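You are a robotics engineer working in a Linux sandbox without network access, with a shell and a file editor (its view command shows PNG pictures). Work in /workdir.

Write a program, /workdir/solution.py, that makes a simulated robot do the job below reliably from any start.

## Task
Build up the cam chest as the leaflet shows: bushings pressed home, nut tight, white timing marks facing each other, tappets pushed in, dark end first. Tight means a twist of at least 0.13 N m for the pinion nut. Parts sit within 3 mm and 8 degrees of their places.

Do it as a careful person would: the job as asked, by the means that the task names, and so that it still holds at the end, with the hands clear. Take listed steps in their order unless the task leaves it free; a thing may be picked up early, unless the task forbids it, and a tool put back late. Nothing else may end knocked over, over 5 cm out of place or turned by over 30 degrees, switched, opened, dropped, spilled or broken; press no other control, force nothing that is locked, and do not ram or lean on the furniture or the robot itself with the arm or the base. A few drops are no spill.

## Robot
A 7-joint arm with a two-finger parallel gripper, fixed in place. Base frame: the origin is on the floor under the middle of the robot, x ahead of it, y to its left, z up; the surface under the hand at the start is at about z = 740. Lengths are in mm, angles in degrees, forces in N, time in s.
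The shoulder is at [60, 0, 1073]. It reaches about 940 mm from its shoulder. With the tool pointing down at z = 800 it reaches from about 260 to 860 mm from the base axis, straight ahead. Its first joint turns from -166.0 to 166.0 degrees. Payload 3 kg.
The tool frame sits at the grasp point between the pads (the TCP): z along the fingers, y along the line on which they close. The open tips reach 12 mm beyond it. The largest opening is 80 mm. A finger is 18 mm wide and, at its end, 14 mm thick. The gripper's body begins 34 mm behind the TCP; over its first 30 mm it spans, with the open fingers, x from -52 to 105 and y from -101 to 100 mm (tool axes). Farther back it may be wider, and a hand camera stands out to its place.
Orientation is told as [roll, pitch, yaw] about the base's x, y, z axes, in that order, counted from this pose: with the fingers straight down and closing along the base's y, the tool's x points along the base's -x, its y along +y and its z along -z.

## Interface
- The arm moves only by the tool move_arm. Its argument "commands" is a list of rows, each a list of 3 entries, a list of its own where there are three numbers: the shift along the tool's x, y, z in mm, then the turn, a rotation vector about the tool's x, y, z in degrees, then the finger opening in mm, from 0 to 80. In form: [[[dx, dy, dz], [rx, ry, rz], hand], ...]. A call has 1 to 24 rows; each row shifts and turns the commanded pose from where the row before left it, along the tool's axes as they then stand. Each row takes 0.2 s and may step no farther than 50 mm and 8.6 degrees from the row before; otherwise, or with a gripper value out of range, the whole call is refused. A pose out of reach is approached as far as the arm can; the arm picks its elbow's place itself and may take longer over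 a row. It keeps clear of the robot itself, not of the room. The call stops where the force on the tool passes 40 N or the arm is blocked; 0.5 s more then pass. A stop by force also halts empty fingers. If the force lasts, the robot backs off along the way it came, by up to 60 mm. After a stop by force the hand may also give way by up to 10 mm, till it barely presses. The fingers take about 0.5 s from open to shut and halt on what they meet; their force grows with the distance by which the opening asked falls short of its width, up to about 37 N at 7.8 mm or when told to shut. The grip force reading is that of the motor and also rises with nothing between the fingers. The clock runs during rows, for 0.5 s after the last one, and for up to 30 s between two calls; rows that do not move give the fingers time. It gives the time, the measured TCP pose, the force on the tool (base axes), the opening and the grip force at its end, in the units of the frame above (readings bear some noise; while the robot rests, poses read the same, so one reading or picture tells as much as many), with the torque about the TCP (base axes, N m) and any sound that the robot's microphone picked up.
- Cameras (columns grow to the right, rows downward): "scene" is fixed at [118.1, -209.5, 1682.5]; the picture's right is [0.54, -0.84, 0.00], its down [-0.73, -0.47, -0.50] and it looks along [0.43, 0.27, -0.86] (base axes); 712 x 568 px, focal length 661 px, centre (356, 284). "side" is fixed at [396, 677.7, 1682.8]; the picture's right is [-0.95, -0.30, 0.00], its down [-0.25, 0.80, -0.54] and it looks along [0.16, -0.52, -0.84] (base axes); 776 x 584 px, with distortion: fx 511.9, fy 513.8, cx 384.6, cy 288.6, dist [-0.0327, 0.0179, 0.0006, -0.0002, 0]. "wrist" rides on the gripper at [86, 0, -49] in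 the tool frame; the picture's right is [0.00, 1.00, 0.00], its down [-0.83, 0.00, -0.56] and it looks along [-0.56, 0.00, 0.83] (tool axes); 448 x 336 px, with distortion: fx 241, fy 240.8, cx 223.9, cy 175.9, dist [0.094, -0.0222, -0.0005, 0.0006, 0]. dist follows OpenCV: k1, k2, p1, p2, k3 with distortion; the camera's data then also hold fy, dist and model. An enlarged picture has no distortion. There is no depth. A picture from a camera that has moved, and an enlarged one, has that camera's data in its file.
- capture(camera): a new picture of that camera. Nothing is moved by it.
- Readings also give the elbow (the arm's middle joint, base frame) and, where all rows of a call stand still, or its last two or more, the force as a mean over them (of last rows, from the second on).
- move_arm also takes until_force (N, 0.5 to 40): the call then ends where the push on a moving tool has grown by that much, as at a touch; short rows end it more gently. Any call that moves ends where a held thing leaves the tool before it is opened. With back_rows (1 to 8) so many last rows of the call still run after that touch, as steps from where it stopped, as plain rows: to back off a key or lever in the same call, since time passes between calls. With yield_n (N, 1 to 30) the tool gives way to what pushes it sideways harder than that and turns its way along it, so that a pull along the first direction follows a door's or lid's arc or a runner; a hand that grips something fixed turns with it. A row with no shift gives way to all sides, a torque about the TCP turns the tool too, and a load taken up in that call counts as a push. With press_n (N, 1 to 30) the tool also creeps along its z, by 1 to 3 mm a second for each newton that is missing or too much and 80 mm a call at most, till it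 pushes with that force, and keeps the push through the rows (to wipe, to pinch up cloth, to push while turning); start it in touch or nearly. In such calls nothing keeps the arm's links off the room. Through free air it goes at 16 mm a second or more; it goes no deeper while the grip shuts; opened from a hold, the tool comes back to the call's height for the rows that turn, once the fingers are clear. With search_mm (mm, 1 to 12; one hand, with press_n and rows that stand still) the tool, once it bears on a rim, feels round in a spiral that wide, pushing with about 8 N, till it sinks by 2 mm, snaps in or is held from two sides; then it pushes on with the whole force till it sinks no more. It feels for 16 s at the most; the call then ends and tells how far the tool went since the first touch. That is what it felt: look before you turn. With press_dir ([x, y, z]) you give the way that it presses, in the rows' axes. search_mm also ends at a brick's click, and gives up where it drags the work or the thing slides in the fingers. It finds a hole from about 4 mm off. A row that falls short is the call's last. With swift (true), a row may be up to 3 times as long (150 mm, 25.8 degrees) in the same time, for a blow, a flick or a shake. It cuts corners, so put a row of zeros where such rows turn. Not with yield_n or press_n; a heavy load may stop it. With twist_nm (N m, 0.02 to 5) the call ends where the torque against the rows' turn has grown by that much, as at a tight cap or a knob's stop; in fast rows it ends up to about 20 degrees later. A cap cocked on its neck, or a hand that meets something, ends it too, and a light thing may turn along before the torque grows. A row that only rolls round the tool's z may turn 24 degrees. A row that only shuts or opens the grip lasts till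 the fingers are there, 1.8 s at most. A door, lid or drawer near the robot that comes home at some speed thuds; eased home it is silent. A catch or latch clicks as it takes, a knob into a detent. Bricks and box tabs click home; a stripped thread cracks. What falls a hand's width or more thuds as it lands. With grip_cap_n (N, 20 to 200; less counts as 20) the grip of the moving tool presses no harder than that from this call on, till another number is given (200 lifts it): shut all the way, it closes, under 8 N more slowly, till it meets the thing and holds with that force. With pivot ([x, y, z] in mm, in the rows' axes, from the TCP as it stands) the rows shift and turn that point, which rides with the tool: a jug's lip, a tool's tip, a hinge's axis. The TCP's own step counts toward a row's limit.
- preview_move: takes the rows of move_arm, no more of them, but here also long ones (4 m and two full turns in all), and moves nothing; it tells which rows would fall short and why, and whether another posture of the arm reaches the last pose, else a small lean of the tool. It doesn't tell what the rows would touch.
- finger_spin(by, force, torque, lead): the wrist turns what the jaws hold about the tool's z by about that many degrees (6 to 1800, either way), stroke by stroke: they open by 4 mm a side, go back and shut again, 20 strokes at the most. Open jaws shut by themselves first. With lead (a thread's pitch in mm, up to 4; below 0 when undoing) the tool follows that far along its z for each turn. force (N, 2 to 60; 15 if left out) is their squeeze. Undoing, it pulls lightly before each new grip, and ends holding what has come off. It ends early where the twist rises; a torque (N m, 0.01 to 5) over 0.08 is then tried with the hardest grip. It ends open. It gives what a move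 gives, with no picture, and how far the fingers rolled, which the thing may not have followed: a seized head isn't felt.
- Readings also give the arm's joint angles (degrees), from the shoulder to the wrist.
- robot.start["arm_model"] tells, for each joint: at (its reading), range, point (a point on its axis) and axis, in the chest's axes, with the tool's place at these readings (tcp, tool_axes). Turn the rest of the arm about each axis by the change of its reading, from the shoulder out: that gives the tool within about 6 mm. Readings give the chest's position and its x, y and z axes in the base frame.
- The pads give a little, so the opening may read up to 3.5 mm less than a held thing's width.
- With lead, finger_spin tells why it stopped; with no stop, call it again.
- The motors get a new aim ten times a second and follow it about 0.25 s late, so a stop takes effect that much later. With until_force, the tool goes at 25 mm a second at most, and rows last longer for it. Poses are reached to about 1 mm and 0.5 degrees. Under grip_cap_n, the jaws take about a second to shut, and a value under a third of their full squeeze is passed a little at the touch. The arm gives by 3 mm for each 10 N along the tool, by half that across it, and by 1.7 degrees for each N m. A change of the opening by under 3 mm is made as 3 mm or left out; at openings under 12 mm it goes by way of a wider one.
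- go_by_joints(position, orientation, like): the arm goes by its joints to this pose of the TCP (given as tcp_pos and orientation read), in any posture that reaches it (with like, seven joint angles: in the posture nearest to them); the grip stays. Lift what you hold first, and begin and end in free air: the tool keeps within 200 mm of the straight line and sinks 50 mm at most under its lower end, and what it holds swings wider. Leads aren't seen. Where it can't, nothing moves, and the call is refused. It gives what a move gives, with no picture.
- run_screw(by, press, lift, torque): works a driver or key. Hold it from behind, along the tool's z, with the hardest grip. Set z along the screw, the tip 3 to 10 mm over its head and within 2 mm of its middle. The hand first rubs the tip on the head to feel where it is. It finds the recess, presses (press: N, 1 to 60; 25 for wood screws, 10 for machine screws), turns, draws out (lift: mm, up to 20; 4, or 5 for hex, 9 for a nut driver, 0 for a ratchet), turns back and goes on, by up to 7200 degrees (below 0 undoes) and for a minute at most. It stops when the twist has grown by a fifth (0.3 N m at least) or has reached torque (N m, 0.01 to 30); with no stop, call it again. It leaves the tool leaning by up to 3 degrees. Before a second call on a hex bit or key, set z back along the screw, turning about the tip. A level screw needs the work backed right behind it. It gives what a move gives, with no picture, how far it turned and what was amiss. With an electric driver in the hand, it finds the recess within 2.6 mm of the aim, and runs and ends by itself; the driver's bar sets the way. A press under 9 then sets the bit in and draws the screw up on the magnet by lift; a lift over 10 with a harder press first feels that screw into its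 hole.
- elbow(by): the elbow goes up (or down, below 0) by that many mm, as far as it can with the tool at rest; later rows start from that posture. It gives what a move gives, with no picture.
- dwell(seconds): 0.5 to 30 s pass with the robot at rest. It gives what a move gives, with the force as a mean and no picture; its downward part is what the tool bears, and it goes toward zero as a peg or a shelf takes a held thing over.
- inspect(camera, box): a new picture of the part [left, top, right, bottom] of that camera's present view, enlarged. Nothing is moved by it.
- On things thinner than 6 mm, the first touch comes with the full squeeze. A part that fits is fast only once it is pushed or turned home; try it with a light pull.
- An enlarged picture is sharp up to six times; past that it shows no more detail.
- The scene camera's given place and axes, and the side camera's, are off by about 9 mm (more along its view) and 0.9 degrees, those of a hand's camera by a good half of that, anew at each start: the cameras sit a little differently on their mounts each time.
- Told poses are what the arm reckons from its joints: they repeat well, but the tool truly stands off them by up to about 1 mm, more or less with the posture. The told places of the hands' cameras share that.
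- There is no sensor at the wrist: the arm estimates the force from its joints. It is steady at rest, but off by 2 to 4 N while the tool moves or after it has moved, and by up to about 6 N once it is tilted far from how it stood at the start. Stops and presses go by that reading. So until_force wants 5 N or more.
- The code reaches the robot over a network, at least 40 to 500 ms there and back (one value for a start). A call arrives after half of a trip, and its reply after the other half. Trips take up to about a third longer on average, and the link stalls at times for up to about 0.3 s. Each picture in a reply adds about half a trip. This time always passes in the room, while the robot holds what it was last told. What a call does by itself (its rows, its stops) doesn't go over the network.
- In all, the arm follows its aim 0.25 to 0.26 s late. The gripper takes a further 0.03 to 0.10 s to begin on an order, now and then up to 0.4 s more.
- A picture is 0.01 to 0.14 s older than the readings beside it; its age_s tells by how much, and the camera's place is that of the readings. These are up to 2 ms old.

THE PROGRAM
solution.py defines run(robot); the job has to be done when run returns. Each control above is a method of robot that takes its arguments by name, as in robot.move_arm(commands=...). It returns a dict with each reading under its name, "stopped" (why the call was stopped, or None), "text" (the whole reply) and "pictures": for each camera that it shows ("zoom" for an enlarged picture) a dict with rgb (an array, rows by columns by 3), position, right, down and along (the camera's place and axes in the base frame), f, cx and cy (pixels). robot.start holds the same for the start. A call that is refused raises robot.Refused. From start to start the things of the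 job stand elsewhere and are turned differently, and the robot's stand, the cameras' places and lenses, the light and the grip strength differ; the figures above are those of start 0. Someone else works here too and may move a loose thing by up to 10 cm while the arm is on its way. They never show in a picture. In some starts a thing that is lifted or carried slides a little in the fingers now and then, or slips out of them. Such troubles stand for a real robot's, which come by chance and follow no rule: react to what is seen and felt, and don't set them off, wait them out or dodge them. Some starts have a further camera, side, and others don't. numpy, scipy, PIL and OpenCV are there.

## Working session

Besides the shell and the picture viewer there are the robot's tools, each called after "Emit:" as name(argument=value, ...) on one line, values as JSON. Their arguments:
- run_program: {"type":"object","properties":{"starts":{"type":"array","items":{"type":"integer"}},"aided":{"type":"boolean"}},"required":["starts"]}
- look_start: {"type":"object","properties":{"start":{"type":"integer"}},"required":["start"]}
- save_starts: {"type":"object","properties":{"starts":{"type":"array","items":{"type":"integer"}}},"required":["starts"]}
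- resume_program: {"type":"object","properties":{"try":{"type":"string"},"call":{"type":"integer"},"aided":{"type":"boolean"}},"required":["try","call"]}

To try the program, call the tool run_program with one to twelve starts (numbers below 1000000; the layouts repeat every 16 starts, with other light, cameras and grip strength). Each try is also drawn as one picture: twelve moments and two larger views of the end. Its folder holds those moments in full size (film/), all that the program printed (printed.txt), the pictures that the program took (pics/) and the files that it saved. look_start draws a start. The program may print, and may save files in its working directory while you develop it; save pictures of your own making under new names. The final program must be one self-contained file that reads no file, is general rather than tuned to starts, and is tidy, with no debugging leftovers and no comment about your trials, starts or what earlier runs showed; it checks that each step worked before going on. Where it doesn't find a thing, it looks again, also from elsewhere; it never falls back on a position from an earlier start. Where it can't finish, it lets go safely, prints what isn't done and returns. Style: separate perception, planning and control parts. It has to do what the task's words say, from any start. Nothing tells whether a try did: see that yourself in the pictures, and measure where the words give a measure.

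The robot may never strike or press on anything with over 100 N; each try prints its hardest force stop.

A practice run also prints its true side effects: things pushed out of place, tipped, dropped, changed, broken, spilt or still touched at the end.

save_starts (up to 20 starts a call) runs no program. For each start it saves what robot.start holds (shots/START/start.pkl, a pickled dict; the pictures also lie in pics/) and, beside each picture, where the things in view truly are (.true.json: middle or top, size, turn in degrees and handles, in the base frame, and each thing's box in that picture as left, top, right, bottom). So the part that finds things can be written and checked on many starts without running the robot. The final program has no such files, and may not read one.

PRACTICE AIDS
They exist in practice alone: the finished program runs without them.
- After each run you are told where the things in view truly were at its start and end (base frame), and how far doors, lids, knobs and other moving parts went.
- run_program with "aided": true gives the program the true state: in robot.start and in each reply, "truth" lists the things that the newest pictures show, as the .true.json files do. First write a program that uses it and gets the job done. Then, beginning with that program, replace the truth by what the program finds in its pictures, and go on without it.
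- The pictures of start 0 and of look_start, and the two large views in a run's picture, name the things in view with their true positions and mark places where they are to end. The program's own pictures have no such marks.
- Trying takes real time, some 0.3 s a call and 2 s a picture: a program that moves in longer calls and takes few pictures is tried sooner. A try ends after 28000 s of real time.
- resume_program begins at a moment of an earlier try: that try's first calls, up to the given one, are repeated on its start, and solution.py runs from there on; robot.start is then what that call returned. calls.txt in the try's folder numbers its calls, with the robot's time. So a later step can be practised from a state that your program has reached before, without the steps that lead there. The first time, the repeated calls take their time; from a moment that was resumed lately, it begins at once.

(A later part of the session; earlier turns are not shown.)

```bash
cd /workdir; sed -n 251,490p src/e_control.py; cat src/f_job.py; cat build.sh dev/dbg.py dev/drop.py
```

```text
    move = hold = place = None

    @property
    def held(self):
        return Thing(self.move.part.kind, self.arm.pose @ self.hold)

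    def carry(self, goal):
        """Carries the held part to 25 mm over a pose. Gives how far its leading end has moved in the fingers meanwhile."""
        arm, before, tool = self.arm, self.hold, goal.raised(25) @ self.hold.inverse()
        load = [self.hold @ solid.skin(10) for solid in self.move.part.kind.solids]
        outset, arrival = self.planner.low_way(arm.joints, arm.aim, tool, round(arm.opening), load)
        arm.line(outset)
        if self.check_hold() < 2:
            self.travel(arrival, load)
            arm.line(tool)
            self.check_hold()
        return norm(self.hold.p - before.p)

    def look_at(self, part):
        view = self.arm.close_up(part)
        if self.scene.showing(part, [view]) and not self.scene.still_there(part, [view]):
            raise Mishap(f"the {part.kind.name} isn't where it was")
        return view

    def gauge(self, tool, opening):
        """Feels for a shim's top with the fingertips. Gives the pose in which they clasp it, but not what it lies on."""
        arm = self.arm
        arm.set_opening(18)
        arm.line(tool.raised(7), 6)
        if not 2 < arm.feel(tool.raised(-3), 0.7, 6) < 8:
            raise Mishap("the shim can't be felt")
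        top = arm.pose.p[2] - tool.p[2]
        arm.line(tool.raised(top + 4), 3)
        arm.set_opening(opening)
        return tool.raised(top - 2)

    def pick(self, move):
        """Takes a part, after a last look at it from above and from close by."""
        arm, part, grip = self.arm, move.part, move.grip
        self.move, self.place = move, part.middle
        self.travel(self.planner.hover(backed_off(move.tool)))
        arm.set_opening(grip.opening)
        above = self.look_at(part)
        arm.line(backed_off(move.tool))
        seen = self.scene.refit(part, [above, self.look_at(part)])
        tool = move.tool.shifted(seen.pose @ grip.point - part.pose @ grip.point)
        is_fine = part.kind is SHIM and move.bite < 1 and angle_between(tool.axis, -seen.pose.axis) < 3
        if is_fine:
            tool = self.gauge(tool, grip.opening)
        if arm.feel(tool, 3) > 2 and arm.feel(tool) > 2:
            raise Mishap(f"the fingers met something on the way to the {part.kind.name}")
        if is_fine:
            arm.settle(tool)
        arm.set_opening(0)
        if abs(arm.opening - grip.width) > 3.5 + abs(grip.skew) / 6:
            raise Mishap(f"the fingers shut to {arm.opening} mm on the {part.kind.name}")
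        self.move, self.hold = replace(move, part=seen, tool=tool), grip.clamped(arm.pose.inverse() @ seen.pose)
        arm.line(arm.aim.raised(22), 6)

    def drag(self, move):
        """Slides a part along with the shut fingertips, which bear on it by the give of the arm."""
        arm, part = self.arm, move.part
        self.move, self.place = move, part.middle
        self.travel(self.planner.hover(move.tool))
        self.look_at(part)
        arm.set_opening(0)
        arm.line(move.tool.raised(60))
        if arm.feel(move.tool.raised(6), 4) > 2 or arm.feel(move.tool.raised(-16)) > 19:
            raise Mishap(f"the fingers met something on the way to the {part.kind.name}")
        arm.line(arm.aim.raised(-2))
        start = arm.aim
        for shift in move.way:
            self.place = part.middle + shift
            if arm.feel(start.shifted(shift), 3, 20) > 4:
                break
        arm.line(arm.aim.raised(22), 6)
        self.rise()

    def has_slipped(self):
        """Whether the fingers have shut on nothing. The part is then to be looked for under them."""
        if self.hold and self.arm.opening < self.move.grip.width / 2:
            self.hold, self.place = None, vec(*self.held.middle[:2], self.scene.bench + 20)
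        return self.hold is None

    def check_hold(self):
        """Sees how the part sits in the fingers now. Gives how far its leading end has moved in them."""
        if self.has_slipped():
            raise Mishap(f"the {self.move.part.kind.name} slipped out of the fingers")
        before, view = self.hold, self.arm.close_up(self.held)
        self.hold = sight_in_hand(self.held.kind, before, self.move.grip.point, view, self.scene.screens() + self.scene.parts_solids())
        return norm(self.hold.p - before.p)

    def release(self):
        self.place, self.hold = self.held.middle, None
        self.arm.set_opening(self.move.grip.opening)
        self.arm.line(self.arm.aim.shifted(-24 * self.arm.aim.axis), 8)

    def put_down(self, target):
        """Sets the held part down at a pose on the bench or on a tray."""
        if not any(self.carry(target) < 2 for _ in range(3)):
            raise Mishap(f"the {self.held.kind.name} sits badly in the fingers")
        self.arm.feel(target @ self.hold.inverse())
        self.release()
        self.rise()

    def back_out(self):
        """After a mishap, ends with the hand empty and high. A part that is still held is put aside,
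        and failing that it is lowered onto whatever is under it."""
        arm = self.arm
        for attempt in range(4):
            try:
                arm.line(arm.aim)
                if self.has_slipped():
                    arm.set_opening(max(arm.asked_opening, min(80, arm.opening + 6)))
                elif attempt > 1:
                    arm.feel(arm.aim.raised(self.scene.bench - arm.aim.p[2]), 3)
                    self.release()
                arm.line(arm.aim.raised(24), 8)
                if self.hold:
                    tool = self.move.part.pose @ self.move.grip.clamped(self.hold).inverse()
                    self.put_down(self.planner.resting_place(replace(self.move, tool=tool)))
                self.rise()
                return
            except Mishap as mishap:
                print(f"While backing out, {mishap}")
        raise Mishap("the hand can't get clear")

    def offer(self, step):
        """Brings the held part to the mouth of its place. Gives the goal that it is lined up with."""
        obstacles = Obstacles(self.scene.solids())
        for _ in range(4):
            goal = self.planner.best_goal(step, self.hold, self.move.grip, obstacles, (0, 1.5, 3))
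            if goal is None:
                break
            mouth = step.mouth(goal)
            if self.carry(mouth) < 2:
                if self.arm.feel(mouth @ self.hold.inverse(), 5, 10) > 5 and self.arm.feel(mouth @ self.hold.inverse()) > 5:
                    raise Mishap(f"something is in the {step.kind.name}'s way")
                return goal
        raise Mishap(f"the {step.kind.name} sits badly in the fingers")

    def ease_in(self, goal):
        """Slides the held part along its axis to a goal. Where it catches, it is eased off and tried a little aside."""
        left = self.arm.feel(goal @ self.hold.inverse())
        for nudge in NUDGES:
            if left < 1.5 or self.has_slipped():
                return
            tool = goal @ nudge @ self.hold.inverse()
            self.arm.line(tool.shifted((left + 2) * goal.axis), 1.5)
            left = self.arm.feel(tool)

    def slide_in(self, step):
        for _ in range(3):
            goal = self.offer(step)
            mouth = self.arm.aim
            self.ease_in(goal)
            self.check_hold()
            if goal.local(self.held.pose.p)[2] < 3:
                return
            self.arm.line(mouth, 4)
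        raise Mishap(f"the {step.kind.name} doesn't go in")

    def press_bushing(self, step):
        """Presses on the flange with the tips of the fingers."""
        arm = self.arm
        top = self.planner.upright(step.home @ ((BUSHING.length + FINGER_TIP) * EZ), 12, arm.aim)
        arm.set_opening(12)
        for force in (30, 36):
            self.approach(top.raised(12), 4)
            arm.feel(top.raised(-17), 1.25, force)
            if arm.pose.p[2] < top.p[2] + 1.5 and "snap" in arm.reading.get("heard", ""):
                return
        if arm.pose.p[2] > top.p[2] + 1.5:
            raise Mishap("the bushing doesn't go home")

    def tighten_nut(self, step):
        """Spins the nut down its thread, with the fingers following it, till it is tight."""
        arm, opening = self.arm, GRIPS[NUT][0].opening
        seated = self.planner.upright(step.home @ ((FINGER_TIP + 6) * EZ), opening, arm.aim)
        if self.hold:
            self.place, self.hold = step.home.p, None
            arm.spin(720, NUT_TORQUE, NUT_LEAD)
        else:
            arm.set_opening(opening)
            self.approach(seated.raised(24), 8)
        stops = 0
        for _ in range(8):
            arm.feel(Pose(seated.p, swing(arm.aim.axis, -EZ) @ arm.aim.R))
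            stops = stops + 1 if arm.spin(900, NUT_TORQUE, 0.1) else 0
            if stops == 2:
                return
        raise Mishap("the nut doesn't get tight")

    def push_tappet(self, step):
        """Pushes on the tappet's end with the side of the shut fingers till it meets its cam."""
        arm, out = self.arm, step.home.axis
        end = hand_down(step.home @ ((TAPPET.length + 9) * EZ) + 6 * EZ, heading(-out))
        start = end.shifted((step.short + 16) * out)
        self.approach(start.raised(24), 15)
        arm.set_opening(0)
        if arm.feel(start, 4) < 3:
            for _ in range(2):
                arm.feel(end.shifted(-6 * out), 2, 8)
            arm.line(arm.aim.shifted(14 * out))

    FINISHES = {BUSHING: press_bushing, NUT: tighten_nut, TAPPET: push_tappet}

    def finish(self, step):
        """Drives home a part that doesn't drop into its place."""
        if step.kind in self.FINISHES:
            self.FINISHES[step.kind](self, step)
        self.rise()

    def carry_out(self, step, move):
        if isinstance(move, Drag):
            self.drag(move)
        elif move.final:
            self.pick(move)
            self.slide_in(step)
            if step.kind is not NUT:
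                self.release()
            self.finish(step)
        else:
            self.pick(move)
            self.put_down(move.target)

    def manages(self, action, step, *arguments):
        """Whether an action went through. If it didn't, the hand backs out."""
        try:
            action(step, *arguments)
            return True
        except Mishap as mishap:
            print(f"{step.name}: {mishap}")
            self.back_out()
            return False


# ======================================================================================
# The job
# ======================================================================================

BENCH_GUESS = 740.0
MOVES_PER_STEP = 12


def see_home(step, finished, scout, fitter):
    """Whether a step's part is home. One that is only part of the way in is driven on, or else counted as loose again."""
    seen = scout.part_in(step)
    finished = finished or step.kind not in fitter.FINISHES
    for _ in range(3):
        if seen and step.kind in fitter.FINISHES and not (finished and step.is_home(seen)):
            finished = fitter.manages(fitter.finish, step)
            seen = scout.part_in(step)
    if finished and step.is_home(seen):
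        return True
    if seen and step.kind in (NUT, TAPPET):
        raise Mishap(f"the {step.name} is stuck")
    if seen:
        scout.scene.loose.append(seen)
    return False


def plan_afresh(step, scout):
    """A move for a step, after a new look at all the parts that could serve for it."""
    scene, kind = scout.scene, step.kind
    for part in scene.loose_ones(kind):
        scene.forget(part)
        scout.search(kind, part.middle)
    if scene.missing(kind):
        scout.search(kind, step.home.p + 40 * EZ)
    if move := scout.planner.plan(step):
        return move
    raise Mishap(f"no {kind.name} can be {'reached' if scene.loose_ones(kind) else 'found'}")


def do_step(step, scout, fitter):
    scene, planner = scout.scene, scout.planner
    planner.tried.clear()
    for _ in range(MOVES_PER_STEP):
        move = planner.plan(step) or plan_afresh(step, scout)
        missing = scene.missing(move.part.kind)
        scene.forget(move.part)
        finished = fitter.manages(fitter.carry_out, step, move)
        if move.final and norm((fitter.place - step.home.p)[:2]) < 90 and see_home(step, finished, scout, fitter):
            scene.fitted.append(Thing(step.kind, step.home))
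            return
        planner.tried.append(move.tool)
        if scene.missing(move.part.kind) > missing:
            scout.search(move.part.kind, fitter.place)
    raise Mishap(f"the {step.name} has been tried too often")


def run(robot):
    arm, scene = Arm(robot), Scene(guess_chest(robot.start["pictures"]["scene"], BENCH_GUESS))
    planner = Planner(Kinematics(robot.start), scene)
    scout, fitter = Scout(arm, planner), Fitter(arm, planner)
    try:
        scout.survey()
        for step in leaflet_steps(scene.chest.pose):
            do_step(step, scout, fitter)
        print("The cam chest is built up.")
    except Mishap as mishap:
        undone = [step.name for step in leaflet_steps(scene.chest.pose)[len(scene.fitted):]]
        print(f"Stopped, as {mishap}. Not done: {', '.join(undone)}.")
#!/bin/bash
# build.sh [dev files...]  -> solution.py
cd /workdir; cat src/[a-f]_*.py "$@" > solution.py; python3 -m py_compile solution.py; rm -rf __pycache__


# ---- dev wrapper ----
import sys, pickle, time, traceback, os
np.set_printoptions(suppress=True, precision=2, linewidth=170)
_LOG=[]; _N=[0,0]; _S={}
def _wrap(cls,name,fn):
    old=getattr(cls,name); setattr(cls,name,lambda *a,**k: fn(old,*a,**k))
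def _call(old,s,control,aim=None,**k):
    if time.time()-_S.setdefault('t0',time.time())>_S.get('cap',4500): raise RuntimeError('dev time cap')
    try: ok=old(s,control,aim,**k)
    except Refusal as e: print('REFUSED',e,s.joints.round(),np.round(k.get('like',0))); raise
    r=s.reading; _N[0]+=1
    extra={a:b for a,b in k.items() if a not in('commands','position','orientation','like')}
    who='/'.join(f.name for f in traceback.extract_stack()[-9:-2] if f.name not in('<lambda>','<genexpr>','follow','line','run','do_step','carry_out','manages','finish','see_home','<listcomp>','jump','swing_to','ever_wider','reaches') and not f.name.startswith('_'))
    more=[f'{a}={b}'[:(45 if 'as much as was' in str(b) else 400)] for a,b in r.items() if a not in _S['keys'] and not a.startswith(('joints allow','mean force'))]
    print('    #%d %.0fs'%(_N[0],r['clock']),who,list(extra.values()) or '',s.pose.p,'e',aim and (s.pose.p-aim.p).round(1),'F',r['contact_force'],'op',r['opening'],r['finger_force'],*more,r['text'].replace('\n','; ') if control=='finger_spin' else '', r['stopped'] if r['stopped'] and not more else '')
    return ok
_wrap(Arm,'call',_call)
def _zoom(old,s,*a):
    v=old(s,*a); _N[0]+=1; v.n=len(_LOG)
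    _LOG.append(dict(jpg=cv2.imencode('.png',v.rgb)[1],told=(v.told.p,v.told.R),f=v.f,centre=v.centre,p=s.pose.p,R=s.pose.R,opening=s.opening,call=_N[0])); return v
_wrap(Arm,'zoom',_zoom)
def _ov(tag,v,things):
    im=cv2.resize(v.rgb,None,fx=1.5,fy=1.5,interpolation=cv2.INTER_CUBIC)
    for t,col in zip(things,((0,255,255),(255,0,255))):
        for u,w in ((v.trace(t.kind,t.pose)[1]+.5)*1.5-.5).round().astype(int): im[w:w+2,u:u+2]=col
    cv2.putText(im,'%d %s %.2f'%(v.n,tag,things[0].support),(5,22),0,.7,(255,255,255),2); os.makedirs('ov',exist_ok=True); cv2.imwrite('ov/%03d_%s.jpg'%(v.n,tag),im[...,::-1])
_EV=[]
def _th(t): return (t.kind.name,t.pose.p,t.pose.R,t.support)
def _sc(s): return dict(chest=(s.chest.pose.p,s.chest.pose.R),fix=[_th(t) for t in s.fixtures],loose=[_th(t) for t in s.loose],fitted=[_th(t) for t in s.fitted])
def _refit(old,s,part,views):
    r=old(s,part,views); print('  refit',part.kind.name,[v.n for v in views],'d',r.middle-part.middle,turn_of(r.pose.R@part.pose.R.T).round(1),'sup %.2f'%r.support); _ov('refit',views[-1],[r])
    _EV.append(dict(ev='refit',views=[v.n for v in views],part=_th(part),scene=_sc(s))); return r
_wrap(Scene,'refit',_refit)
_FITS=[]
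_fp=fit_pose
def fit_pose(*a,**k):
    r=_fp(*a,**k); _FITS.append(r); del _FITS[:-200]; return r
_PARTS=[]
_fpa=fit_part
def fit_part(*a,**k):
    r=_fpa(*a,**k); _PARTS.append(r); del _PARTS[:-200]; return r
_sih=sight_in_hand
def sight_in_hand(kind,hold,c,view,screens):
    _FITS.clear(); r=_sih(kind,hold,c,view,screens); T=view.tool.inverse(); _FITS.extend([(view.tool@hold,-1)]*6*(not _FITS)); b=max(_FITS[5:],key=lambda f:f[1])
    d=lambda h:'%s %s'%((h@c-hold@c).round(1),turn_of(h.R@hold.R.T).round(1))
    print('  inhand',kind.name,view.n,'at',(r@c).round(1),'d',d(r),'sup %.2f'%max(f[1] for f in _FITS[:5]),'| free',d(T@b[0]),'%.2f'%b[1],len(_FITS)); _ov('hand',view,[Thing(kind,view.tool@r,b[1])])
    _EV.append(dict(ev='hand',views=[view.n],part=_th(Thing(kind,hold)),contact=c,scene=_sc(_S['scene']))); return r
def _home(old,s,part,way,views):
    _PARTS.clear(); r=old(s,part,way,views); b=max(_PARTS,key=lambda f:f.support); b=(b.pose,b.support)
    print('  HOME',bool(Step('',part.kind,part.pose,0).is_home(r)),part.kind.name,[v.n for v in views],part.pose.local(b[0].p),turn_of(part.pose.R.T@b[0].R).round(1),'%.2f'%b[1])
    if views: _ov('home',views[-1],[Thing(part.kind,*b)])
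    _EV.append(dict(ev='home',views=[v.n for v in views],part=_th(part),scene=_sc(s))); return r
_wrap(Scene,'lined_up',_home)
def _finit(old,s,scene,views,place=None,radius=0): old(s,scene,views,place,radius); s.args=(place,radius)
_wrap(Finder,'__init__',_finit)
def _d(sc,p): return '%s(%d,%d,%d t%d %.2f)'%(p.kind.name[:4],*sc.chest.pose.local(p.middle),angle_between(p.pose.axis,EZ),p.support)
def _stock(old,s):
    _EV.append(dict(ev='stock',args=s.args,views=[v.n for v in s.views],scene=_sc(s.scene)))
    n=len(s.scene.loose); t=time.process_time(); r=old(s); print('  stock',[v.n for v in s.views][:1],len(s.views),'r%d'%s.args[1],'%.0fs'%(time.process_time()-t),*[_d(s.scene,p) for p in s.scene.loose[n:]],'| doubt',*[_d(s.scene,p) for p in r if s.scene.missing(p.kind)][:4]); return r
_wrap(Finder,'take_stock',_stock)
def _plan(old,s,step):
    _EV.append(dict(ev='plan',call=_N[0],scene=_sc(s.scene))); t=time.process_time(); m=old(s,step); _S['scene']=s.scene
    print('  plan',m and _d(s.scene,m.part),'%.0fs'%(time.process_time()-t),'lee%d'%s.leeway,('DRAG',int(angle_between(m.tool.axis,-EZ)),(m.way[-1]@s.scene.chest.pose.R).round()) if isinstance(m,Drag) else m and (m.part.kind.name,'picktilt %d'%angle_between((m.part.pose@m.hold.inverse()).axis,-EZ),'lean %d'%round(heading(m.hold.axis[[2,0]]*(-1,1))),'bite %.1f'%(12-(m.hold@m.grip.point)[2])+' END'*m.grip.endwise+(' h%d skew%d as%d'%(m.grip.height,m.grip.skew,m.grip.aside))*(m.grip is not GRIPS[m.part.kind][0]),'final' if m.final else ('stage',s.scene.chest.pose.local(m.target.p).round(),m.tilt))); return m
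_wrap(Planner,'plan',_plan)
_do=do_step
def do_step(step,*a):
    print('STEP',step.name,'cpu %.0f'%time.process_time()); return _do(step,*a)
def _init(old,s,robot): old(s,robot); _S['arm']=s
_wrap(Arm,'__init__',_init)
_run=run
def run(robot):
    real=sys.stdout; sys.stdout=open('out.txt','w',buffering=1); _S['keys']=set(robot.start)|{'truth'}; t=time.time()
    try: _run(robot); print('FINISHED')
    except Exception: traceback.print_exc(file=sys.stdout)
    a=_S['arm']; print('real %.0f cpu %.0f clock %.0f'%(time.time()-t,time.process_time(),a.reading['clock']))
    pickle.dump(dict(log=_LOG,ev=_EV,mount=(a.mount.error.p,a.mount.error.R),white=a.mount.white),open('log.pkl','wb')); sys.stdout=real


# ---- dev drop harness ----
import os
_RNG=np.random.default_rng(int(os.getcwd().split('start')[-1].split('_')[0])); _DROP={'mode':None}; _FAILED=set()
_P={'bushing':.4,'worm':.7,'pinion':.9,'nut':.8,'gear':.45,'shim':.7,'tappet':.5}
_carry0,_do0=Fitter.carry,do_step
def _let(f,way):
    a=f.arm; w=min(80,a.opening+7)
    a.call('move_arm',commands=[[(way@a.aim.R).tolist(),[0,0,0],w]]*2); a.asked_opening=w; a.set_opening(0)
    print('DROP',f.move.part.kind.name,f.scene.chest.pose.local(f.held.middle).round()); _DROP['mode']=None
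    raise Mishap('dropped')
def _carry(s,goal):
    if _DROP['mode']:
        a=s.arm; tool=goal.raised(25)@s.hold.inverse(); load=[s.hold@x.skin(10) for x in s.move.part.kind.solids]
        first,last=s.planner.low_way(a.joints,a.aim,tool,round(a.opening),load)
        if _DROP['mode']=='rise': a.line(a.aim.towards(first,min(1,_RNG.random()*1.6))); _let(s,2*EZ)
        a.line(first); r=s.planner.route(a.joints,last,round(a.opening),load)
        if r:
            u=min(1,_RNG.random()*1.08); q=a.joints+(r[0][1]-a.joints)*(3*u*u-2*u**3); way=unit((r[0][0].p-a.pose.p)*(1,1,0))*80*u*(1-u)
            a.jump(s.planner.kinematics.forward(q)[0],q); _let(s,way+3*EZ*(u<1))
    return _carry0(s,goal)
Fitter.carry=_carry
def do_step(step,scout,fitter):
    chain=step.name.split()[0] if ' ' in step.name else 'shaft'
    if chain in _FAILED: return print('SKIP',step.name)
    _DROP['mode']=_RNG.choice(['rise','transit'],p=[.3,.7]) if _RNG.random()<_P[step.kind.name.split()[-1]] else None
    try: _do0(step,scout,fitter)
    except Mishap as m:
        print('GAVE UP',step.name,m); _FAILED.add(chain); NEEDED[step.kind]-=scout.scene.missing(step.kind)
```

```bash
cd /workdir; cp -r src dev/bak/src_ctx7; cd dev; cat t35.py two.sh t16.py lib.py ed.py; cat sum.sh dr.sh lg.sh
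```

```text
# replay Finder on logged stock events: t35.py RUN firstview..
from lib import *
cv2.setNumThreads(1)
Vs,E=load_run(sys.argv[1]); ids=[int(x) for x in sys.argv[2:]]; ims=[]
for e in E:
    if e['ev']=='stock' and e['views'] and (e['views'][0] in ids or not ids and len(e['views'])<20):
        sc=scn(e['scene']); cp=sc.chest.pose; n=len(sc.loose); V=[Vs[i] for i in e['views']]; t=time.time()
        D=Finder(sc,V,*e.get('args',())).take_stock(); scr=sc.screens()+sc.parts_solids(but=sc.loose[n:])
        f=lambda p:'%s(%d,%d,%d t%d %.2f %s)'%(p.kind.name[:4],*cp.local(p.middle),angle_between(p.pose.axis,EZ),p.support,[m for v in V if (m:=len(v.trace(p.kind,p.pose,scr)[0]))])
        print(e['views'][0],len(V),e.get('args',(0,0))[1],'%ds'%(time.time()-t),*map(f,sc.loose[n:]),'|',*[f(p) for p in D if sc.missing(p.kind)][:2],flush=True)
        ims+=[overlay(v,(sc.loose[n:]+D)[:1]) for v in V[:3]]
if ims and ids: mont(ims[:9],3,'/tmp/v.png',.9)
#!/bin/bash
# two.sh "args1" "args2"
cd /workdir/dev; (OMP_NUM_THREADS=1 timeout 570 python3 -u $1 > /tmp/a.txt 2>&1 &  OMP_NUM_THREADS=1 timeout 570 python3 -u $2 > /tmp/b.txt 2>&1; wait); cat /tmp/a.txt /tmp/b.txt | sed -E 's/ +/ /g; s/\[ /[/g' | cut -c1-${3:-200}
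from lib import *
cv2.setNumThreads(1)
for k in map(int,sys.argv[1:]):
    Vs,L,cp,m=load(SURV[k]); S=[v for v in Vs if v.tag=='survey']; sc=Scene(Thing(Chest(),cp)); t0=time.time()
    sc.find_fixtures(S); t1=time.time(); n=len(sc.loose)
    D=Finder(sc,S).take_stock()
    f=lambda p:'%s(%d,%d,%d t%d %.2f)'%(p.kind.name[:4],*cp.local(p.middle),angle_between(p.pose.axis,EZ),p.support)
    print(k,'t %d %d'%(t1-t0,time.time()-t1),'fix',[round(x.support,2) for x in sc.fixtures],'slots',n,'%.2f'%min(p.support for p in sc.loose[:n]),'missing',[kk.name for kk in NEEDED if sc.missing(kk)],*[f(p) for p in D if sc.missing(p.kind)][:4],'weakest',f(min(sc.loose[n:],key=lambda p:p.support)),flush=True)
    pickle.dump(dict(chest=(cp.p,cp.R),fix=[(x.kind.name,x.pose.p,x.pose.R) for x in sc.fixtures],loose=[(x.kind.name,x.pose.p,x.pose.R) for x in sc.loose],doubt=[(x.kind.name,x.pose.p,x.pose.R) for x in D if sc.missing(x.kind)]),open(f'scene{k}.pkl','wb'))
import glob,pickle,time,json,sys,os
for f in sorted(glob.glob('/workdir/src/[a-z]*.py')): exec(compile(open(f).read(),f,'exec'))
from mont import mont
np.set_printoptions(suppress=True,precision=2,linewidth=160)
SURV=sorted(glob.glob('/workdir/runs/00[678]_start*'),key=lambda r:int(r.split('start')[1])%16)
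def load(run):
    D=pickle.load(open(run+'/log.pkl','rb')); m=Mount(); m.error=Pose(*D['mount'])
    Vs=[View(l['pic'],m,l['opening']) for l in D['log']]
    for v,l in zip(Vs,D['log']): v.tag=l['tag']
    cp=Pose(*D['chest'])
    if run in SURV: C=pickle.load(open('/workdir/dev/cal.pkl','rb'))[SURV.index(run)]; cp=Pose(*C['chest']); m.error=Pose(*C['mount']); balance_white(Chest(),cp,[v for v in Vs if v.tag=='cal'],m)
    return Vs,D['log'],cp,m
def mosaic(Vs,cp,z,res,X=(-330,400),Y=(-560,600)):
    xs=np.arange(X[1],X[0],-res); ys=np.arange(Y[1],Y[0],-res)
    P=cp@np.stack([*np.meshgrid(xs,ys,indexing='ij'),np.full((len(xs),len(ys)),z)],-1)
    out=np.zeros(P.shape,np.uint8); best=np.full(P.shape[:2],1e9)
    for v in Vs:
        uv=v.project(P); d=norm((P-v.camera.p)[...,:2]); l=v.camera.local(P)
        ok=v.shows(uv)&(d<best)&~((l[...,1]/l[...,2]>.3)&(np.abs(l[...,0]/l[...,2])>.27))
        im=cv2.remap(v.rgb,uv.astype(np.float32),None,cv2.INTER_LINEAR); out[ok]=im[ok]; best[ok]=d[ok]
    return out
def overlay(v,things,k=1,crop=None,col=(0,255,255)):
    im=cv2.resize(v.rgb,None,fx=k,fy=k,interpolation=cv2.INTER_CUBIC)
    for t in things:
        for u,w in ((v.trace(t.kind,t.pose)[1]+.5)*k-.5).round().astype(int): im[w,u]=col
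    if crop:
        c=((v.project(things[0].middle)+.5)*k).astype(int); im=cv2.getRectSubPix(im,(crop,crop),(float(c[0])+.5,float(c[1])+.5))
    return im
KINDS={k.name:k for k in [*GEARS.values(),BUSHING,WORM,PINION,NUT,SHIM,TAPPET]}
FIX={f.name:f for f in [LEAFLET,*TRAYS]}
def load_scene(k):
    D=pickle.load(open(f'/workdir/dev/scene{k}.pkl','rb')); sc=Scene(Thing(Chest(),Pose(*D['chest'])))
    sc.fixtures=[Thing(FIX[n],Pose(p,R)) for n,p,R in D['fix']]; sc.loose=[sc.at_rest(Thing(KINDS[n],Pose(p,R))) for n,p,R in D['loose']]
    return sc
def load_run(run):
    D=pickle.load(open(sorted(glob.glob(f"/workdir/runs/{run}*"),key=len)[0]+'/log.pkl','rb')); m=Mount(); m.error=Pose(*D['mount']); m.white=D['white']; Vs=[]
    for i,l in enumerate(D['log']):
        p,R=l['told']; v=View(dict(rgb=cv2.imdecode(l['jpg'],1),position=p,right=R[:,0],down=R[:,1],along=R[:,2],f=l['f'],cx=l['centre'][0]+.5,cy=l['centre'][1]+.5),m,l['opening']); v.n=i; v.call=l['call']; Vs.append(v)
    return Vs,D['ev']
def th(t): return Thing({**KINDS,**FIX}[t[0]],Pose(t[1],t[2]),t[3])
def scn(D):
    sc=Scene(Thing(Chest(),Pose(*D['chest']))); sc.fixtures,sc.loose,sc.fitted=([th(t) for t in D[k]] for k in('fix','loose','fitted')); return sc
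def sub(f,a,b):
    s=open(f).read(); assert s.count(a)==1,(f,a,s.count(a)); open(f,'w').write(s.replace(a,b))
A,B,C,D,E,F=('/workdir/src/'+n for n in('a_geometry.py','b_drawings.py','c_perception.py','d_planning.py','e_control.py','f_job.py'))
#!/bin/bash
# mishaps of runs
for r in /workdir/runs/$1*; do echo "== $(basename $r) $(tail -1 $r/out.txt)"; grep -nv "^ \|^STEP\|^FINISHED\|^real" $r/out.txt | cut -c1-${2:-130}; grep -n "HOME False" $r/out.txt | cut -c1-130; done
#!/bin/bash
for r in /workdir/runs/$1*; do echo "== $(basename $r) $(tail -1 $r/out.txt)"; python3 - $r/out.txt <<'P'
import sys,re
for blk in open(sys.argv[1]).read().split('STEP ')[1:]:
    L=blk.split('\n'); o=[]; bad=False
    for l in L[1:]:
        if l.startswith('DROP'): o.append('D'+re.sub(r'[ .]+',',',l[l.index('['):]).replace('[,','[').replace(',]',']')); bad=True
        elif l.startswith('  stock'): m=re.findall(r'\((.*?)\)',l.split('|')[0]); o.append('('+';'.join(m)+')' if m else '.')
        elif l.startswith('  plan'): o.append('NONE' if 'None' in l else ('f' if 'final' in l else 'DRAG' if 'DRAG' in l else 's')+'E'*('END' in l)+'k'*('skew' in l))
        elif l.startswith('GAVE'): o.append('GAVEUP'); bad=True
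        elif l and not l.startswith((' ','SKIP','FINI','real','The cam')) and not l.endswith('dropped'): o.append('<'+l.split(': ')[-1].split(';')[0][-38:]+'>'); bad=True
    if bad: print(' ',L[0].split(' cpu')[0].replace(' cam',''),''.join(o).replace(' 0.',' .')[:420])
P
done
#!/bin/bash
# lg.sh RUN from to
sed -n "$2,$3p" /workdir/runs/$1/out.txt | sed -E 's/ +/ /g; s/\[ /[/g; s/, /,/g; s/; the commanded pose.*//; s/clock:.*strokes: [0-9]+//; s/=the force on the tool cha.*//' | cut -c1-${4:-170}
```

```bash
cd /workdir/dev; ./two.sh "t35.py 016_start49 131" "t35.py 016_start53 192"; ./dr.sh 016 | cut -c1-330
```

```text
131 3 0 2s pini(-170,230,4 t180 0.48 [212, 216, 208]) |
192 3 0 0s pini(-191,-330,5 t180 0.53 [208, 210, 216]) |
== 016_start48 real 4503 cpu 1127 clock 2232
  red bushing fD[-21,182,104](-42,210,31 t0 .71)f
  green bushing s(-187,373,9 t0 .65)f<the held thing left the tool>(-127,313,9 t0 .70)f
  worm f<the held thing left the tool>................(87,-435,44 t95 .47)s<the worm isn't where it was>.........................NONE....................NONEGAVEUP
  red gear fD[15,208,75](15,207,40 t0 .66)f<Traceback (most recent call last):><dev time cap>
== 016_start49 real 4552 cpu 358 clock 2995
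  red bushing fD[-31,155,106](-54,185,31 t0 .70)f
  blue bushing fD[22,-79,96]
  worm fD[144,-61,85](143,-60,15 t0 .66)f
  pinion sD[-100,236,213](-120,214,4 t0 .50)f<the pinion doesn't go in>(-170,230,4 t0 .47)f<the pinion doesn't go in>(-169,230,4 t0 .48)f<the pinion doesn't go in>(-171,230,4 t0 .48)f<the pinion doesn't go in>(-170,229,4 t0 .46)f<the pinion doesn't go in>(-169,230,4 t0 .47)f<the pinion doesn't go in>(-169,230,4 t0 .46)f<the pini
  green gear fD[-92,31,129](-108,35,24 t59 .50)f<it found no way there>
  blue gear fD[-55,198,162](-98,240,23 t61 .41)f<the held thing left the tool>....(-233,253,24 t59 .57)f
  red shim fD[-8,-221,117](-7,-221,17 t0 .64)f
  yellow shim fD[11,9,134]..(55,-42,41 t0 .71)DRAG<Traceback (most recent call last):><dev time cap>
== 016_start50 real 4501 cpu 381 clock 3072
  yellow bushing f<the held thing left the tool>(150,151,9 t0 .71)f
  blue bushing s<the held thing left the tool>(-193,358,9 t180 .68)s<the held thing left the tool>(94,-402,12 t76 .58)s(-192,353,9 t0 .68)f
  worm fD[126,-82,88](133,-89,15 t0 .71)f
  pinion sD[220,-25,246]...(143,-71,16 t90 .42)s(-188,346,15 t89 .50)s(31,-333,5 t0 .51)f<the pinion doesn't go in>(-189,352,4 t0 .50)f<the pinion doesn't go in>(-190,351,4 t0 .51)ff<the pinion doesn't go in>(-190,349,4 t0 .54)f<the pinion doesn't go in>(-190,350,4 t0 .46)f<the held thing left the tool>(-21,180,26 t0 .47)f<the p
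  red gear fD[-85,34,134](-102,8,24 t59 .59)f
  green gear fD[-7,11,161]..(-21,44,109 t22 .47)f
  red shim fD[22,-42,128](-9,-87,80 t18 .75)f
  yellow shim f<the held thing left the tool>(-24,-238,16 t0 .70)fD[-22,-225,120](-23,-235,16 t0 .74)f
  green shim fD[-31,-284,89](-31,-283,16 t0 .69)f
  blue shim fD[18,-165,109](-8,-204,14 t19 .49)f<the held thing left the tool>(-7,-204,14 t25 .68)f
  yellow tappet fD[-79,50,111]<Traceback (most recent call last):><dev time cap>
== 016_start52 real 4515 cpu 1051 clock 2026
  blue bushing sD[-190,370,117](-203,418,9 t180 .70)s(-185,376,12 t74 .60)s(-191,372,9 t0 .72)f
  worm fD[-164,-68,65](-164,-67,15 t0 .74)f
  red gear fD[212,298,99](211,298,36 t0 .68)f
  green gear fD[146,172,132].......(192,15,30 t135 .44)sk(-166,-331,30 t135 .48)s<the green cam gear isn't where it was>(-176,-342,30 t135 .52)sk<it found no way there>(-169,-335,24 t59 .61)f
  red shim fD[22,86,139].(55,43,39 t11 .50)NONE(36,-344,17 t0 .72)(36,-298,17 t0 .72)(36,-251,17 t0 .69)(56,43,41 t0 .73)DRAG(62,38,41 t0 .73)DRAG(65,14,41 t0 .72)DRAG<s met something on the way to the shim>(65,14,41 t0 .77)DRAG(65,15,41 t0 .69)DRAG(70,-14,41 t0 .74)DRAG(64,-8,41 t0 .76)DRAG(70,-24,41 t0 .71)f
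  yellow shim fD[27,-30,129](60,-7,40 t0 .75)DRAG<Traceback (most recent call last):><dev time cap>
== 016_start53 real 4534 cpu 425 clock 2882
  red bushing fD[-115,258,97](-140,281,9 t0 .62)f
  green bushing f<the held thing left the tool>(83,310,9 t180 .58)sk<the bushing isn't where it was>(83,310,9 t180 .59)sk<the held thing left the tool>(168,302,9 t180 .43)sD[-69,-113,213]..(-278,-123,12 t76 .47)s(-152,393,9 t0 .64)f
  pinion fD[82,-30,124].(50,-23,44 t0 .52)f<the pinion doesn't go in>(-191,-330,5 t0 .56)f<the pinion doesn't go in>(-190,-330,5 t0 .57)ff<the pinion doesn't go in>(-188,-328,5 t0 .52)f<the pinion doesn't go in>(-190,-329,5 t0 .53)f<the pinion doesn't go in>(-189,-329,5 t0 .53)f<the pinion doesn't go in>(-188,-328,5 t0 .50)f<the
  red gear f<the red cam gear isn't where it was>..(150,144,30 t135 .50)sk<Traceback (most recent call last):><dev time cap>
== 016_start55 real 4990 cpu 1714 clock 1862
  green bushing fD[-126,456,76](-126,455,10 t0 .66)f
  nut sD[156,-233,266](162,-216,5 t0 .48)f
  red gear fD[-87,46,132]...(-185,-109,30 t136 .43)sk.................NONE...(-162,333,31 t136 .45)s<the red cam gear isn't where it was>(-161,335,30 t135 .42)s<the red cam gear isn't where it was>(-164,337,30 t135 .46)sk<the red cam gear isn't where it was>(-164,337,30 t135 .42)sk(-111,-310,24 t59 .57)f
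  red shim fD[25,-78,126].(18,-113,41 t0 .61)NONE(-17,-352,17 t0 .67)(-13,-307,17 t0 .63)(-10,-261,17 t0 .71).....(18,-113,41 t0 .65)NONEGAVEUP
  yellow shim NONE<Traceback (most recent call last):><dev time cap>
== 016_start56 real 4581 cpu 824 clock 2618
  yellow bushing fD[16,50,116].(-4,49,51 t74 .66)DRAG(-8,42,51 t74 .59)s(-192,374,10 t0 .70)f
  green bushing s<the held thing left the tool>(-201,362,10 t180 .61)s<the held thing left the tool>(-284,396,10 t180 .64)s(-194,376,12 t75 .61)s(-187,373,10 t0 .72)f<the held thing left the tool>(-187,373,10 t0 .74)f
  blue bushing sD[75,398,80](106,345,14 t155 .69)s(-192,378,12 t74 .58)s(-188,373,10 t0 .71)f
  worm fD[-170,-263,44](-170,-263,15 t0 .76)f
  pinion fD[144,-230,77](148,-239,4 t0 .61)f
  red gear fD[40,205,88](39,204,41 t0 .70)f
  blue gear fD[-76,39,154](-99,16,24 t59 .52)f
  red shim fD[28,74,137](29,46,82 t0 .74)f
  yellow shim fD[1,35,139].(12,-1,82 t0 .69)f
  red tappet fD[-68,117,136]...(-109,-57,9 t89 .65)f
  yellow tappet fD[-80,66,129]...(-188,74,9 t89 .62)f
  green tappet fD[-67,-92,109]..(-117,-56,9 t90 .61)...............<Traceback (most recent call last):><dev time cap>
== 016_start57 real 4500 cpu 982 clock 2090
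  yellow bushing f<the held thing left the tool>(-2,457,9 t180 .56)f<the held thing left the tool>(85,286,9 t180 .47)f
  blue bushing sD[145,194,117](109,199,24 t59 .60)sk(-170,-333,24 t59 .50)s(-173,397,12 t76 .58)s(-166,393,9 t0 .64)f
  worm fD[-74,-74,111](-102,-92,15 t0 .64)f
  pinion fD[117,-181,67](117,-182,12 t0 .51)f
  red gear f<the red cam gear isn't where it was>(75,159,33 t36 .67)f
  blue gear fD[-176,224,135](-176,223,36 t0 .62)f
  red shim fD[26,85,138]..(34,44,82 t6 .73)f<the fingers shut to .0 mm on the shim>(25,45,82 t0 .57)f
  yellow shim f<the held thing left the tool>(34,-111,36 t31 .47)f
  green shim fD[20,-47,133]..(53,-51,41 t0 .70)DRAG(70,-27,40 t0 .69)f
  blue shim NONE.........(33,-110,40 t0 .65)NONEGAVEUP
  green tappet f<Traceback (most recent call last):><dev time cap>
== 016_start58 real 2390 cpu 321 clock 1524
  red bushing fD[-69,243,91](-83,268,10 t0 .66)f
  yellow bushing fD[105,235,90](112,252,9 t0 .69)f
  green bushing fD[183,272,77](182,271,9 t0 .63)f
  worm fD[-182,-323,86](-181,-323,15 t0 .76)f
  pinion fD[207,-283,98](206,-283,4 t0 .63)f
  yellow gear f<it found no way there>
  green gear fD[-228,150,145](-280,162,24 t59 .51)s...(-113,-331,24 t59 .54)f
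  red shim fD[15,-203,117](15,-203,17 t0 .69)f
  yellow shim fD[5,-241,118](5,-247,17 t0 .72)f<the held thing left the tool>(4,-247,17 t0 .72)f
  green shim fD[-0,-257,96](-1,-274,13 t19 .72)f
  blue shim fD[21,-79,139]
  green tappet fD[-85,-58,106]..(-242,87,10 t90 .45)f
  blue tappet sD[-164,257,84](-171,218,9 t89 .61)f
== 016_start63 real 4509 cpu 1131 clock 2084
  green bushing fD[17,302,93](16,364,21 t159 .74)s(-174,290,12 t75 .66)s<it found no way there>(-172,285,10 t0 .70)f
  blue bushing sD[44,391,111](27,459,12 t89 .56)s<it found no way there>(-171,286,10 t0 .71)f
  worm sD[36,84,194].(63,8,55 t0 .75)f
  pinion fD[140,-316,78](139,-315,12 t0 .62)f
  nut fD[-2,-56,107](-23,-82,80 t0 .78)f
  yellow gear f<the yellow cam gear isn't where it was>(-7,490,24 t59 .56)fD[59,272,107]...................NONE...........<Traceback (most recent call last):><dev time cap>
```

```bash
cd /workdir/dev; ./two.sh "t16.py 0 1 2 3 4 5 6 7" "t16.py 8 9 10 11 12 13 14 15" 260
```

```text
0 t 46 63 fix [0.68, 0.53, 0.7, 0.63, 0.61, 0.5] slots 8 0.49 missing [] weakest blue(-124,215,24 t59 0.45)
1 t 43 45 fix [0.75, 0.51, 0.72, 0.7, 0.55, 0.51] slots 8 0.44 missing [] weakest pini(223,-298,4 t0 0.55)
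2 t 38 44 fix [0.8, 0.55, 0.78, 0.77, 0.67, 0.56] slots 8 0.46 missing [] weakest nut(126,-379,8 t27 0.46)
3 t 45 65 fix [0.76, 0.58, 0.75, 0.74, 0.6, 0.56] slots 8 0.54 missing [] weakest nut(100,-379,8 t26 0.48)
4 t 40 57 fix [0.72, 0.56, 0.7, 0.73, 0.54, 0.51] slots 8 0.51 missing [] weakest bush(-104,356,12 t75 0.49)
8 t 45 41 fix [0.64, 0.52, 0.65, 0.55, 0.49, 0.51] slots 8 0.47 missing [] weakest pini(148,-243,4 t0 0.49)
9 t 45 73 fix [0.73, 0.59, 0.75, 0.81, 0.59, 0.56] slots 8 0.58 missing [] weakest yell(-103,194,24 t58 0.59)
10 t 43 56 fix [0.77, 0.54, 0.72, 0.67, 0.53, 0.55] slots 8 0.48 missing [] weakest yell(113,169,24 t59 0.47)
11 t 40 63 fix [0.9, 0.57, 0.76, 0.7, 0.65, 0.56] slots 8 0.48 missing [] weakest worm(130,-151,13 t90 0.54)
12 t 47 49 fix [0.74, 0.55, 0.71, 0.76, 0.55, 0.54] slots 8 0.52 missing [] weakest pini(-162,-270,5 t0 0.56)
```

```bash
cd /workdir/dev; n=$(grep -n "STEP worm" ../runs/016_start48/out.txt | cut -d: -f1); ./lg.sh 016_start48 $n $((n+400)) | grep -v "look_round\|sweep_bench" | head -50; n=$(grep -n "STEP green tappet" ../runs/016_start56/out.txt | cut -d: -f1); ./lg.sh 016_start56 $n $((n+200)) | grep -v "look_round\|sweep_bench" | head -32
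```

```text
STEP worm cpu 183
 plan worm(213,-241,15 t0 0.64) 0s lee6 ('worm','picktilt 0','lean 0','bite 6.0','final')
 #314 577s pick/travel [546.7 -113. 1069.8] e [-0.4 -0.1 0.3] F [0.9,-0.7,-0.7] op 12.2 0.0 
 #315 580s pick/travel [794.2 -170.4 939.1] e [0.2 -0.2 -0.4] F [0.8,0.4,0.3] op 12.2 0.1 
 #316 581s pick/set_opening [794. -170.5 939.3] e [-0. -0.3 -0.1] F [0.9,0.5,0.5] op 33.1 0.0 
 refit worm [131] d [0.05 -0.09 -0. ] [-0. -0. -0.] sup 0.71
 #318 584s pick [793.7 -170.3 796.7] e [-0.3 -0.1 0.2] F [1.8,0.3,0.4] op 33.1 0.1 
 refit worm [132] d [-0.29 -0.41 -0. ] [0. -0. -0.] sup 0.65
 refit worm [131,132] d [-0.1 0.04 -0. ] [-0. -0. 0.] sup 0.69
 #320 587s pick/feel [7] [794.1 -170.2 767.8] e [0.2 -0. -0.7] F [0.7,-0.6,-0.5] op 33.1 0.1 
 #321 588s pick/set_opening [794.2 -170.3 767.9] e [0.3 -0.1 -0.4] F [1.2,-0.9,-0.5] op 25.5 34.9 
 #322 590s pick [793.9 -170.3 790.1] e [-0.1 -0.1 -0.1] F [0.9,0.4,-1.2] op 25.5 34.7 
 #323 592s slide_in/offer [793.6 -170.5 940.1] e [-0.4 -0.3 0.6] F [1.1,-0.8,-0.7] op 0.0 26.2 heard=thud stopped in row 5=the held thing left the tool
worm: the arm was stopped: stopped in row 5: the held thing left the tool
 #324 594s back_out [793.6 -170.5 940.1] e [0. 0. 0.] F [1.0,-0.7,-0.6] op 0.0 26.8 
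 #325 595s back_out/set_opening [793.6 -170.5 940.1] e [0. 0. 0.] F [1.1,-0.6,-0.8] op 6.1 0.0 
 #326 596s back_out [793.7 -170.3 964.6] e [0.1 0.2 0.5] F [0.1,-0.2,0.3] op 6.1 0.0 
 #327 598s back_out/rise [793.6 -170.3 964.2] e [-0. 0.1 -0. ] F [0.5,-0.2,0.4] op 6.1 0.0 
 stock [133] 3 r0 2s | doubt
 stock [133] 3 r80 15s | doubt
 stock [136] 12 r0 10s | doubt worm(332,-126,13 t88 0.40) worm(332,-127,14 t88 0.39) worm(332,-126,13 t88 0.39) worm(23,-250,10 t63 0.23)
 stock [] 0 r0 0s | doubt
 stock [148] 3 r0 6s | doubt worm(33,-249,25 t71 0.22)
 stock [151] 3 r80 16s | doubt
 stock [154] 3 r80 19s | doubt
 stock [157] 3 r80 17s | doubt
 stock [160] 56 r0 46s | doubt
 stock [136] 12 r160 93s | doubt worm(97,-450,13 t29 0.25) worm(-13,-247,37 t19 0.23) worm(-23,-205,9 t6 0.23) worm(62,-237,38 t2 0.21)
 stock [216] 3 r0 7s | doubt
 stock [219] 3 r0 6s | doubt
 stock [222] 3 r60 16s | doubt worm(25,-198,11 t67 0.26) worm(43,-272,31 t24 0.20) worm(43,-272,31 t24 0.20)
 stock [225] 3 r0 6s | doubt worm(-9,-268,11 t65 0.21)
 stock [228] 3 r0 5s | doubt worm(-18,-315,23 t3 0.22) worm(49,-353,11 t80 0.20)
 stock [231] 3 r60 12s | doubt worm(36,-285,11 t63 0.22) worm(43,-356,13 t70 0.22) worm(40,-264,11 t3 0.21) worm(30,-310,57 t2 0.21)
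 stock [234] 3 r0 3s worm(87,-435,44 t95 0.47) | doubt
 plan worm(87,-435,44 t84 0.47) 9s lee6 ('worm','picktilt 29','lean 55','bite 6.0',('stage',array([-150.,-130.,0.]),0))
 #489 1047s pick/travel [662. -388. 939.2] e [0.2 -0. -0.3] F [0.9,0.7,-0.4] op 80.0 0.0 
 #490 1049s pick/set_opening [661.8 -388.2 939.1] e [-0.1 -0.2 -0.3] F [1.3,0.2,0.0] op 33.4 0.1 
 refit worm [237] d [0.15 -1.21 -0.04] [-0.1 0. -0.7] sup 0.05
worm: the worm isn't where it was
 #492 1050s back_out [661.8 -388.2 939.2] e [-0. -0.2 -0.1] F [1.4,0.2,0.2] op 33.4 0.2 
 #493 1051s back_out/set_opening [661.8 -388.2 939.2] e [-0. -0.1 -0.1] F [1.4,0.2,0.2] op 39.3 0.0 
 #494 1053s back_out [661.8 -388.1 963.2] e [-0. 0. -0.1] F [0.6,1.3,-0.1] op 39.3 0.2 
 #495 1054s back_out/rise [661.9 -388. 963.1] e [0.1 0.1 -0.2] F [0.6,1.4,-0.2] op 39.3 0.1 
 stock [238] 3 r0 7s | doubt
 stock [238] 3 r80 15s | doubt worm(26,-383,47 t15 0.27) worm(47,-310,16 t2 0.27) worm(107,-509,56 t60 0.23) worm(23,-330,14 t84 0.21)
 stock [241] 3 r0 6s | doubt
 stock [244] 3 r0 6s | doubt
 stock [247] 12 r0 20s | doubt worm(304,-141,24 t65 0.29) worm(328,-117,12 t88 0.28) worm(298,-137,27 t70 0.25) worm(82,-185,68 t88 0.24)
 stock [] 0 r0 0s | doubt
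STEP green tappet cpu 387
 plan tapp(-45,-344,27 t89 0.55) 0s lee6 ('tappet','picktilt 0','lean 90','bite 9.7','final')
 #1026 2107s pick/travel [530.1 -374.5 939.8] e [-0.4 -0.2 -0.3] F [0.8,-0.1,2.1] op 0.0 27.7 
 #1027 2108s pick/set_opening [530.2 -374.3 939.8] e [-0.2 0.1 -0.3] F [0.7,-0.2,2.2] op 26.0 0.1 
 refit tappet [343] d [-0.13 -0.41 0.08] [0. -0. -0.1] sup 0.54
 #1029 2110s pick [530.8 -374.6 798. ] e [0.3 -0.3 0.4] F [0.4,-1.1,-0.1] op 26.0 0.0 
 refit tappet [344] d [0.03 -0.02 -0.3 ] [0. 0. 0.1] sup 0.70
 refit tappet [343,344] d [0.02 -0.12 -0.31] [-0. 0. 0.1] sup 0.64
 #1031 2114s pick/feel [7] [530.8 -374.5 769.4] e [0.3 -0. 0.1] F [0.4,0.1,2.2] op 26.0 0.2 
 #1032 2115s pick/set_opening [530.7 -374.4 769.5] e [0.1 0.1 0.2] F [0.2,0.3,2.2] op 18.1 36.2 
 #1033 2116s pick [530.6 -374.3 791.1] e [-0. 0.2 -0.3] F [0.7,-0.3,0.0] op 18.1 36.2 
 #1034 2118s slide_in/offer [530.8 -374.6 820.7] e [0.2 -0.2 0.6] F [1.0,-0.9,0.5] op 18.1 35.7 
 #1035 2120s slide_in/offer [514.6 -157.7 846.2] e [-0.3 -0.3 -0.2] F [-0.4,-0.8,1.9] op 18.1 36.1 
 #1036 2122s slide_in/offer [509.1 -123.2 852. ] e None F [-0.9,-1.4,0.6] op 25.1 0.0 
 #1037 2123s slide_in/offer/set_opening [509. -123.3 852. ] e [-0.1 -0.1 0. ] F [-1.1,-1.4,0.6] op 0.0 28.5 
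DROP tappet [-67. -92. 109.]
green tappet: dropped
 #1038 2124s back_out [509. -123.3 852. ] e [-0.1 -0.1 0. ] F [-1.1,-1.5,0.5] op 0.0 28.0 
 #1039 2125s back_out/set_opening [509. -123.3 852. ] e [-0.1 -0.1 0. ] F [-1.0,-1.5,0.6] op 6.1 0.1 
 #1040 2127s back_out [509. -123.1 876.6] e [-0. 0.2 0.6] F [-1.0,-0.4,1.6] op 6.1 0.1 
 #1041 2128s back_out/rise [509.4 -122.6 940.6] e [0.4 0.6 0.5] F [-0.2,0.5,1.6] op 6.1 0.0 
 HOME False tappet [345] [0.01 -0.01 -4.1 ] [0. 0.1 -0. ] 0.06
 HOME False tappet [346,347,348] [-0.05 0.16 25.45] [-0.3 -0.1 0. ] 0.06
 refit tappet [349,350,351] d [0.86 0.63 0. ] [-0. -0. -2.4] sup 0.04
 stock [349] 3 r0 5s | doubt tapp(-148,-33,6 t89 0.36) tapp(-147,-33,7 t88 0.36) tapp(-111,-60,9 t89 0.34) tapp(-121,-53,7 t95 0.23)
 stock [352] 3 r0 4s | doubt tapp(-147,-35,8 t89 0.28) tapp(-147,-35,8 t89 0.28) tapp(-147,-35,8 t89 0.28) tapp(-123,-51,8 t89 0.27)
 stock [355] 3 r0 2s tapp(-117,-56,9 t90 0.61) | doubt
 stock [349] 3 r80 25s | doubt
 stock [358] 12 r0 22s | doubt tapp(-194,253,24 t112 0.28) tapp(-498,-193,18 t70 0.26) tapp(-20,-312,18 t72 0.25) tapp(40,-188,11 t79 0.24)
 stock [370] 3 r0 4s | doubt tapp(-224,280,9 t89 0.24)
 stock [373] 3 r0 5s | doubt tapp(-569,-132,17 t116 0.21)
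 stock [376] 3 r80 20s | doubt tapp(-11,50,110 t74 0.22)
```

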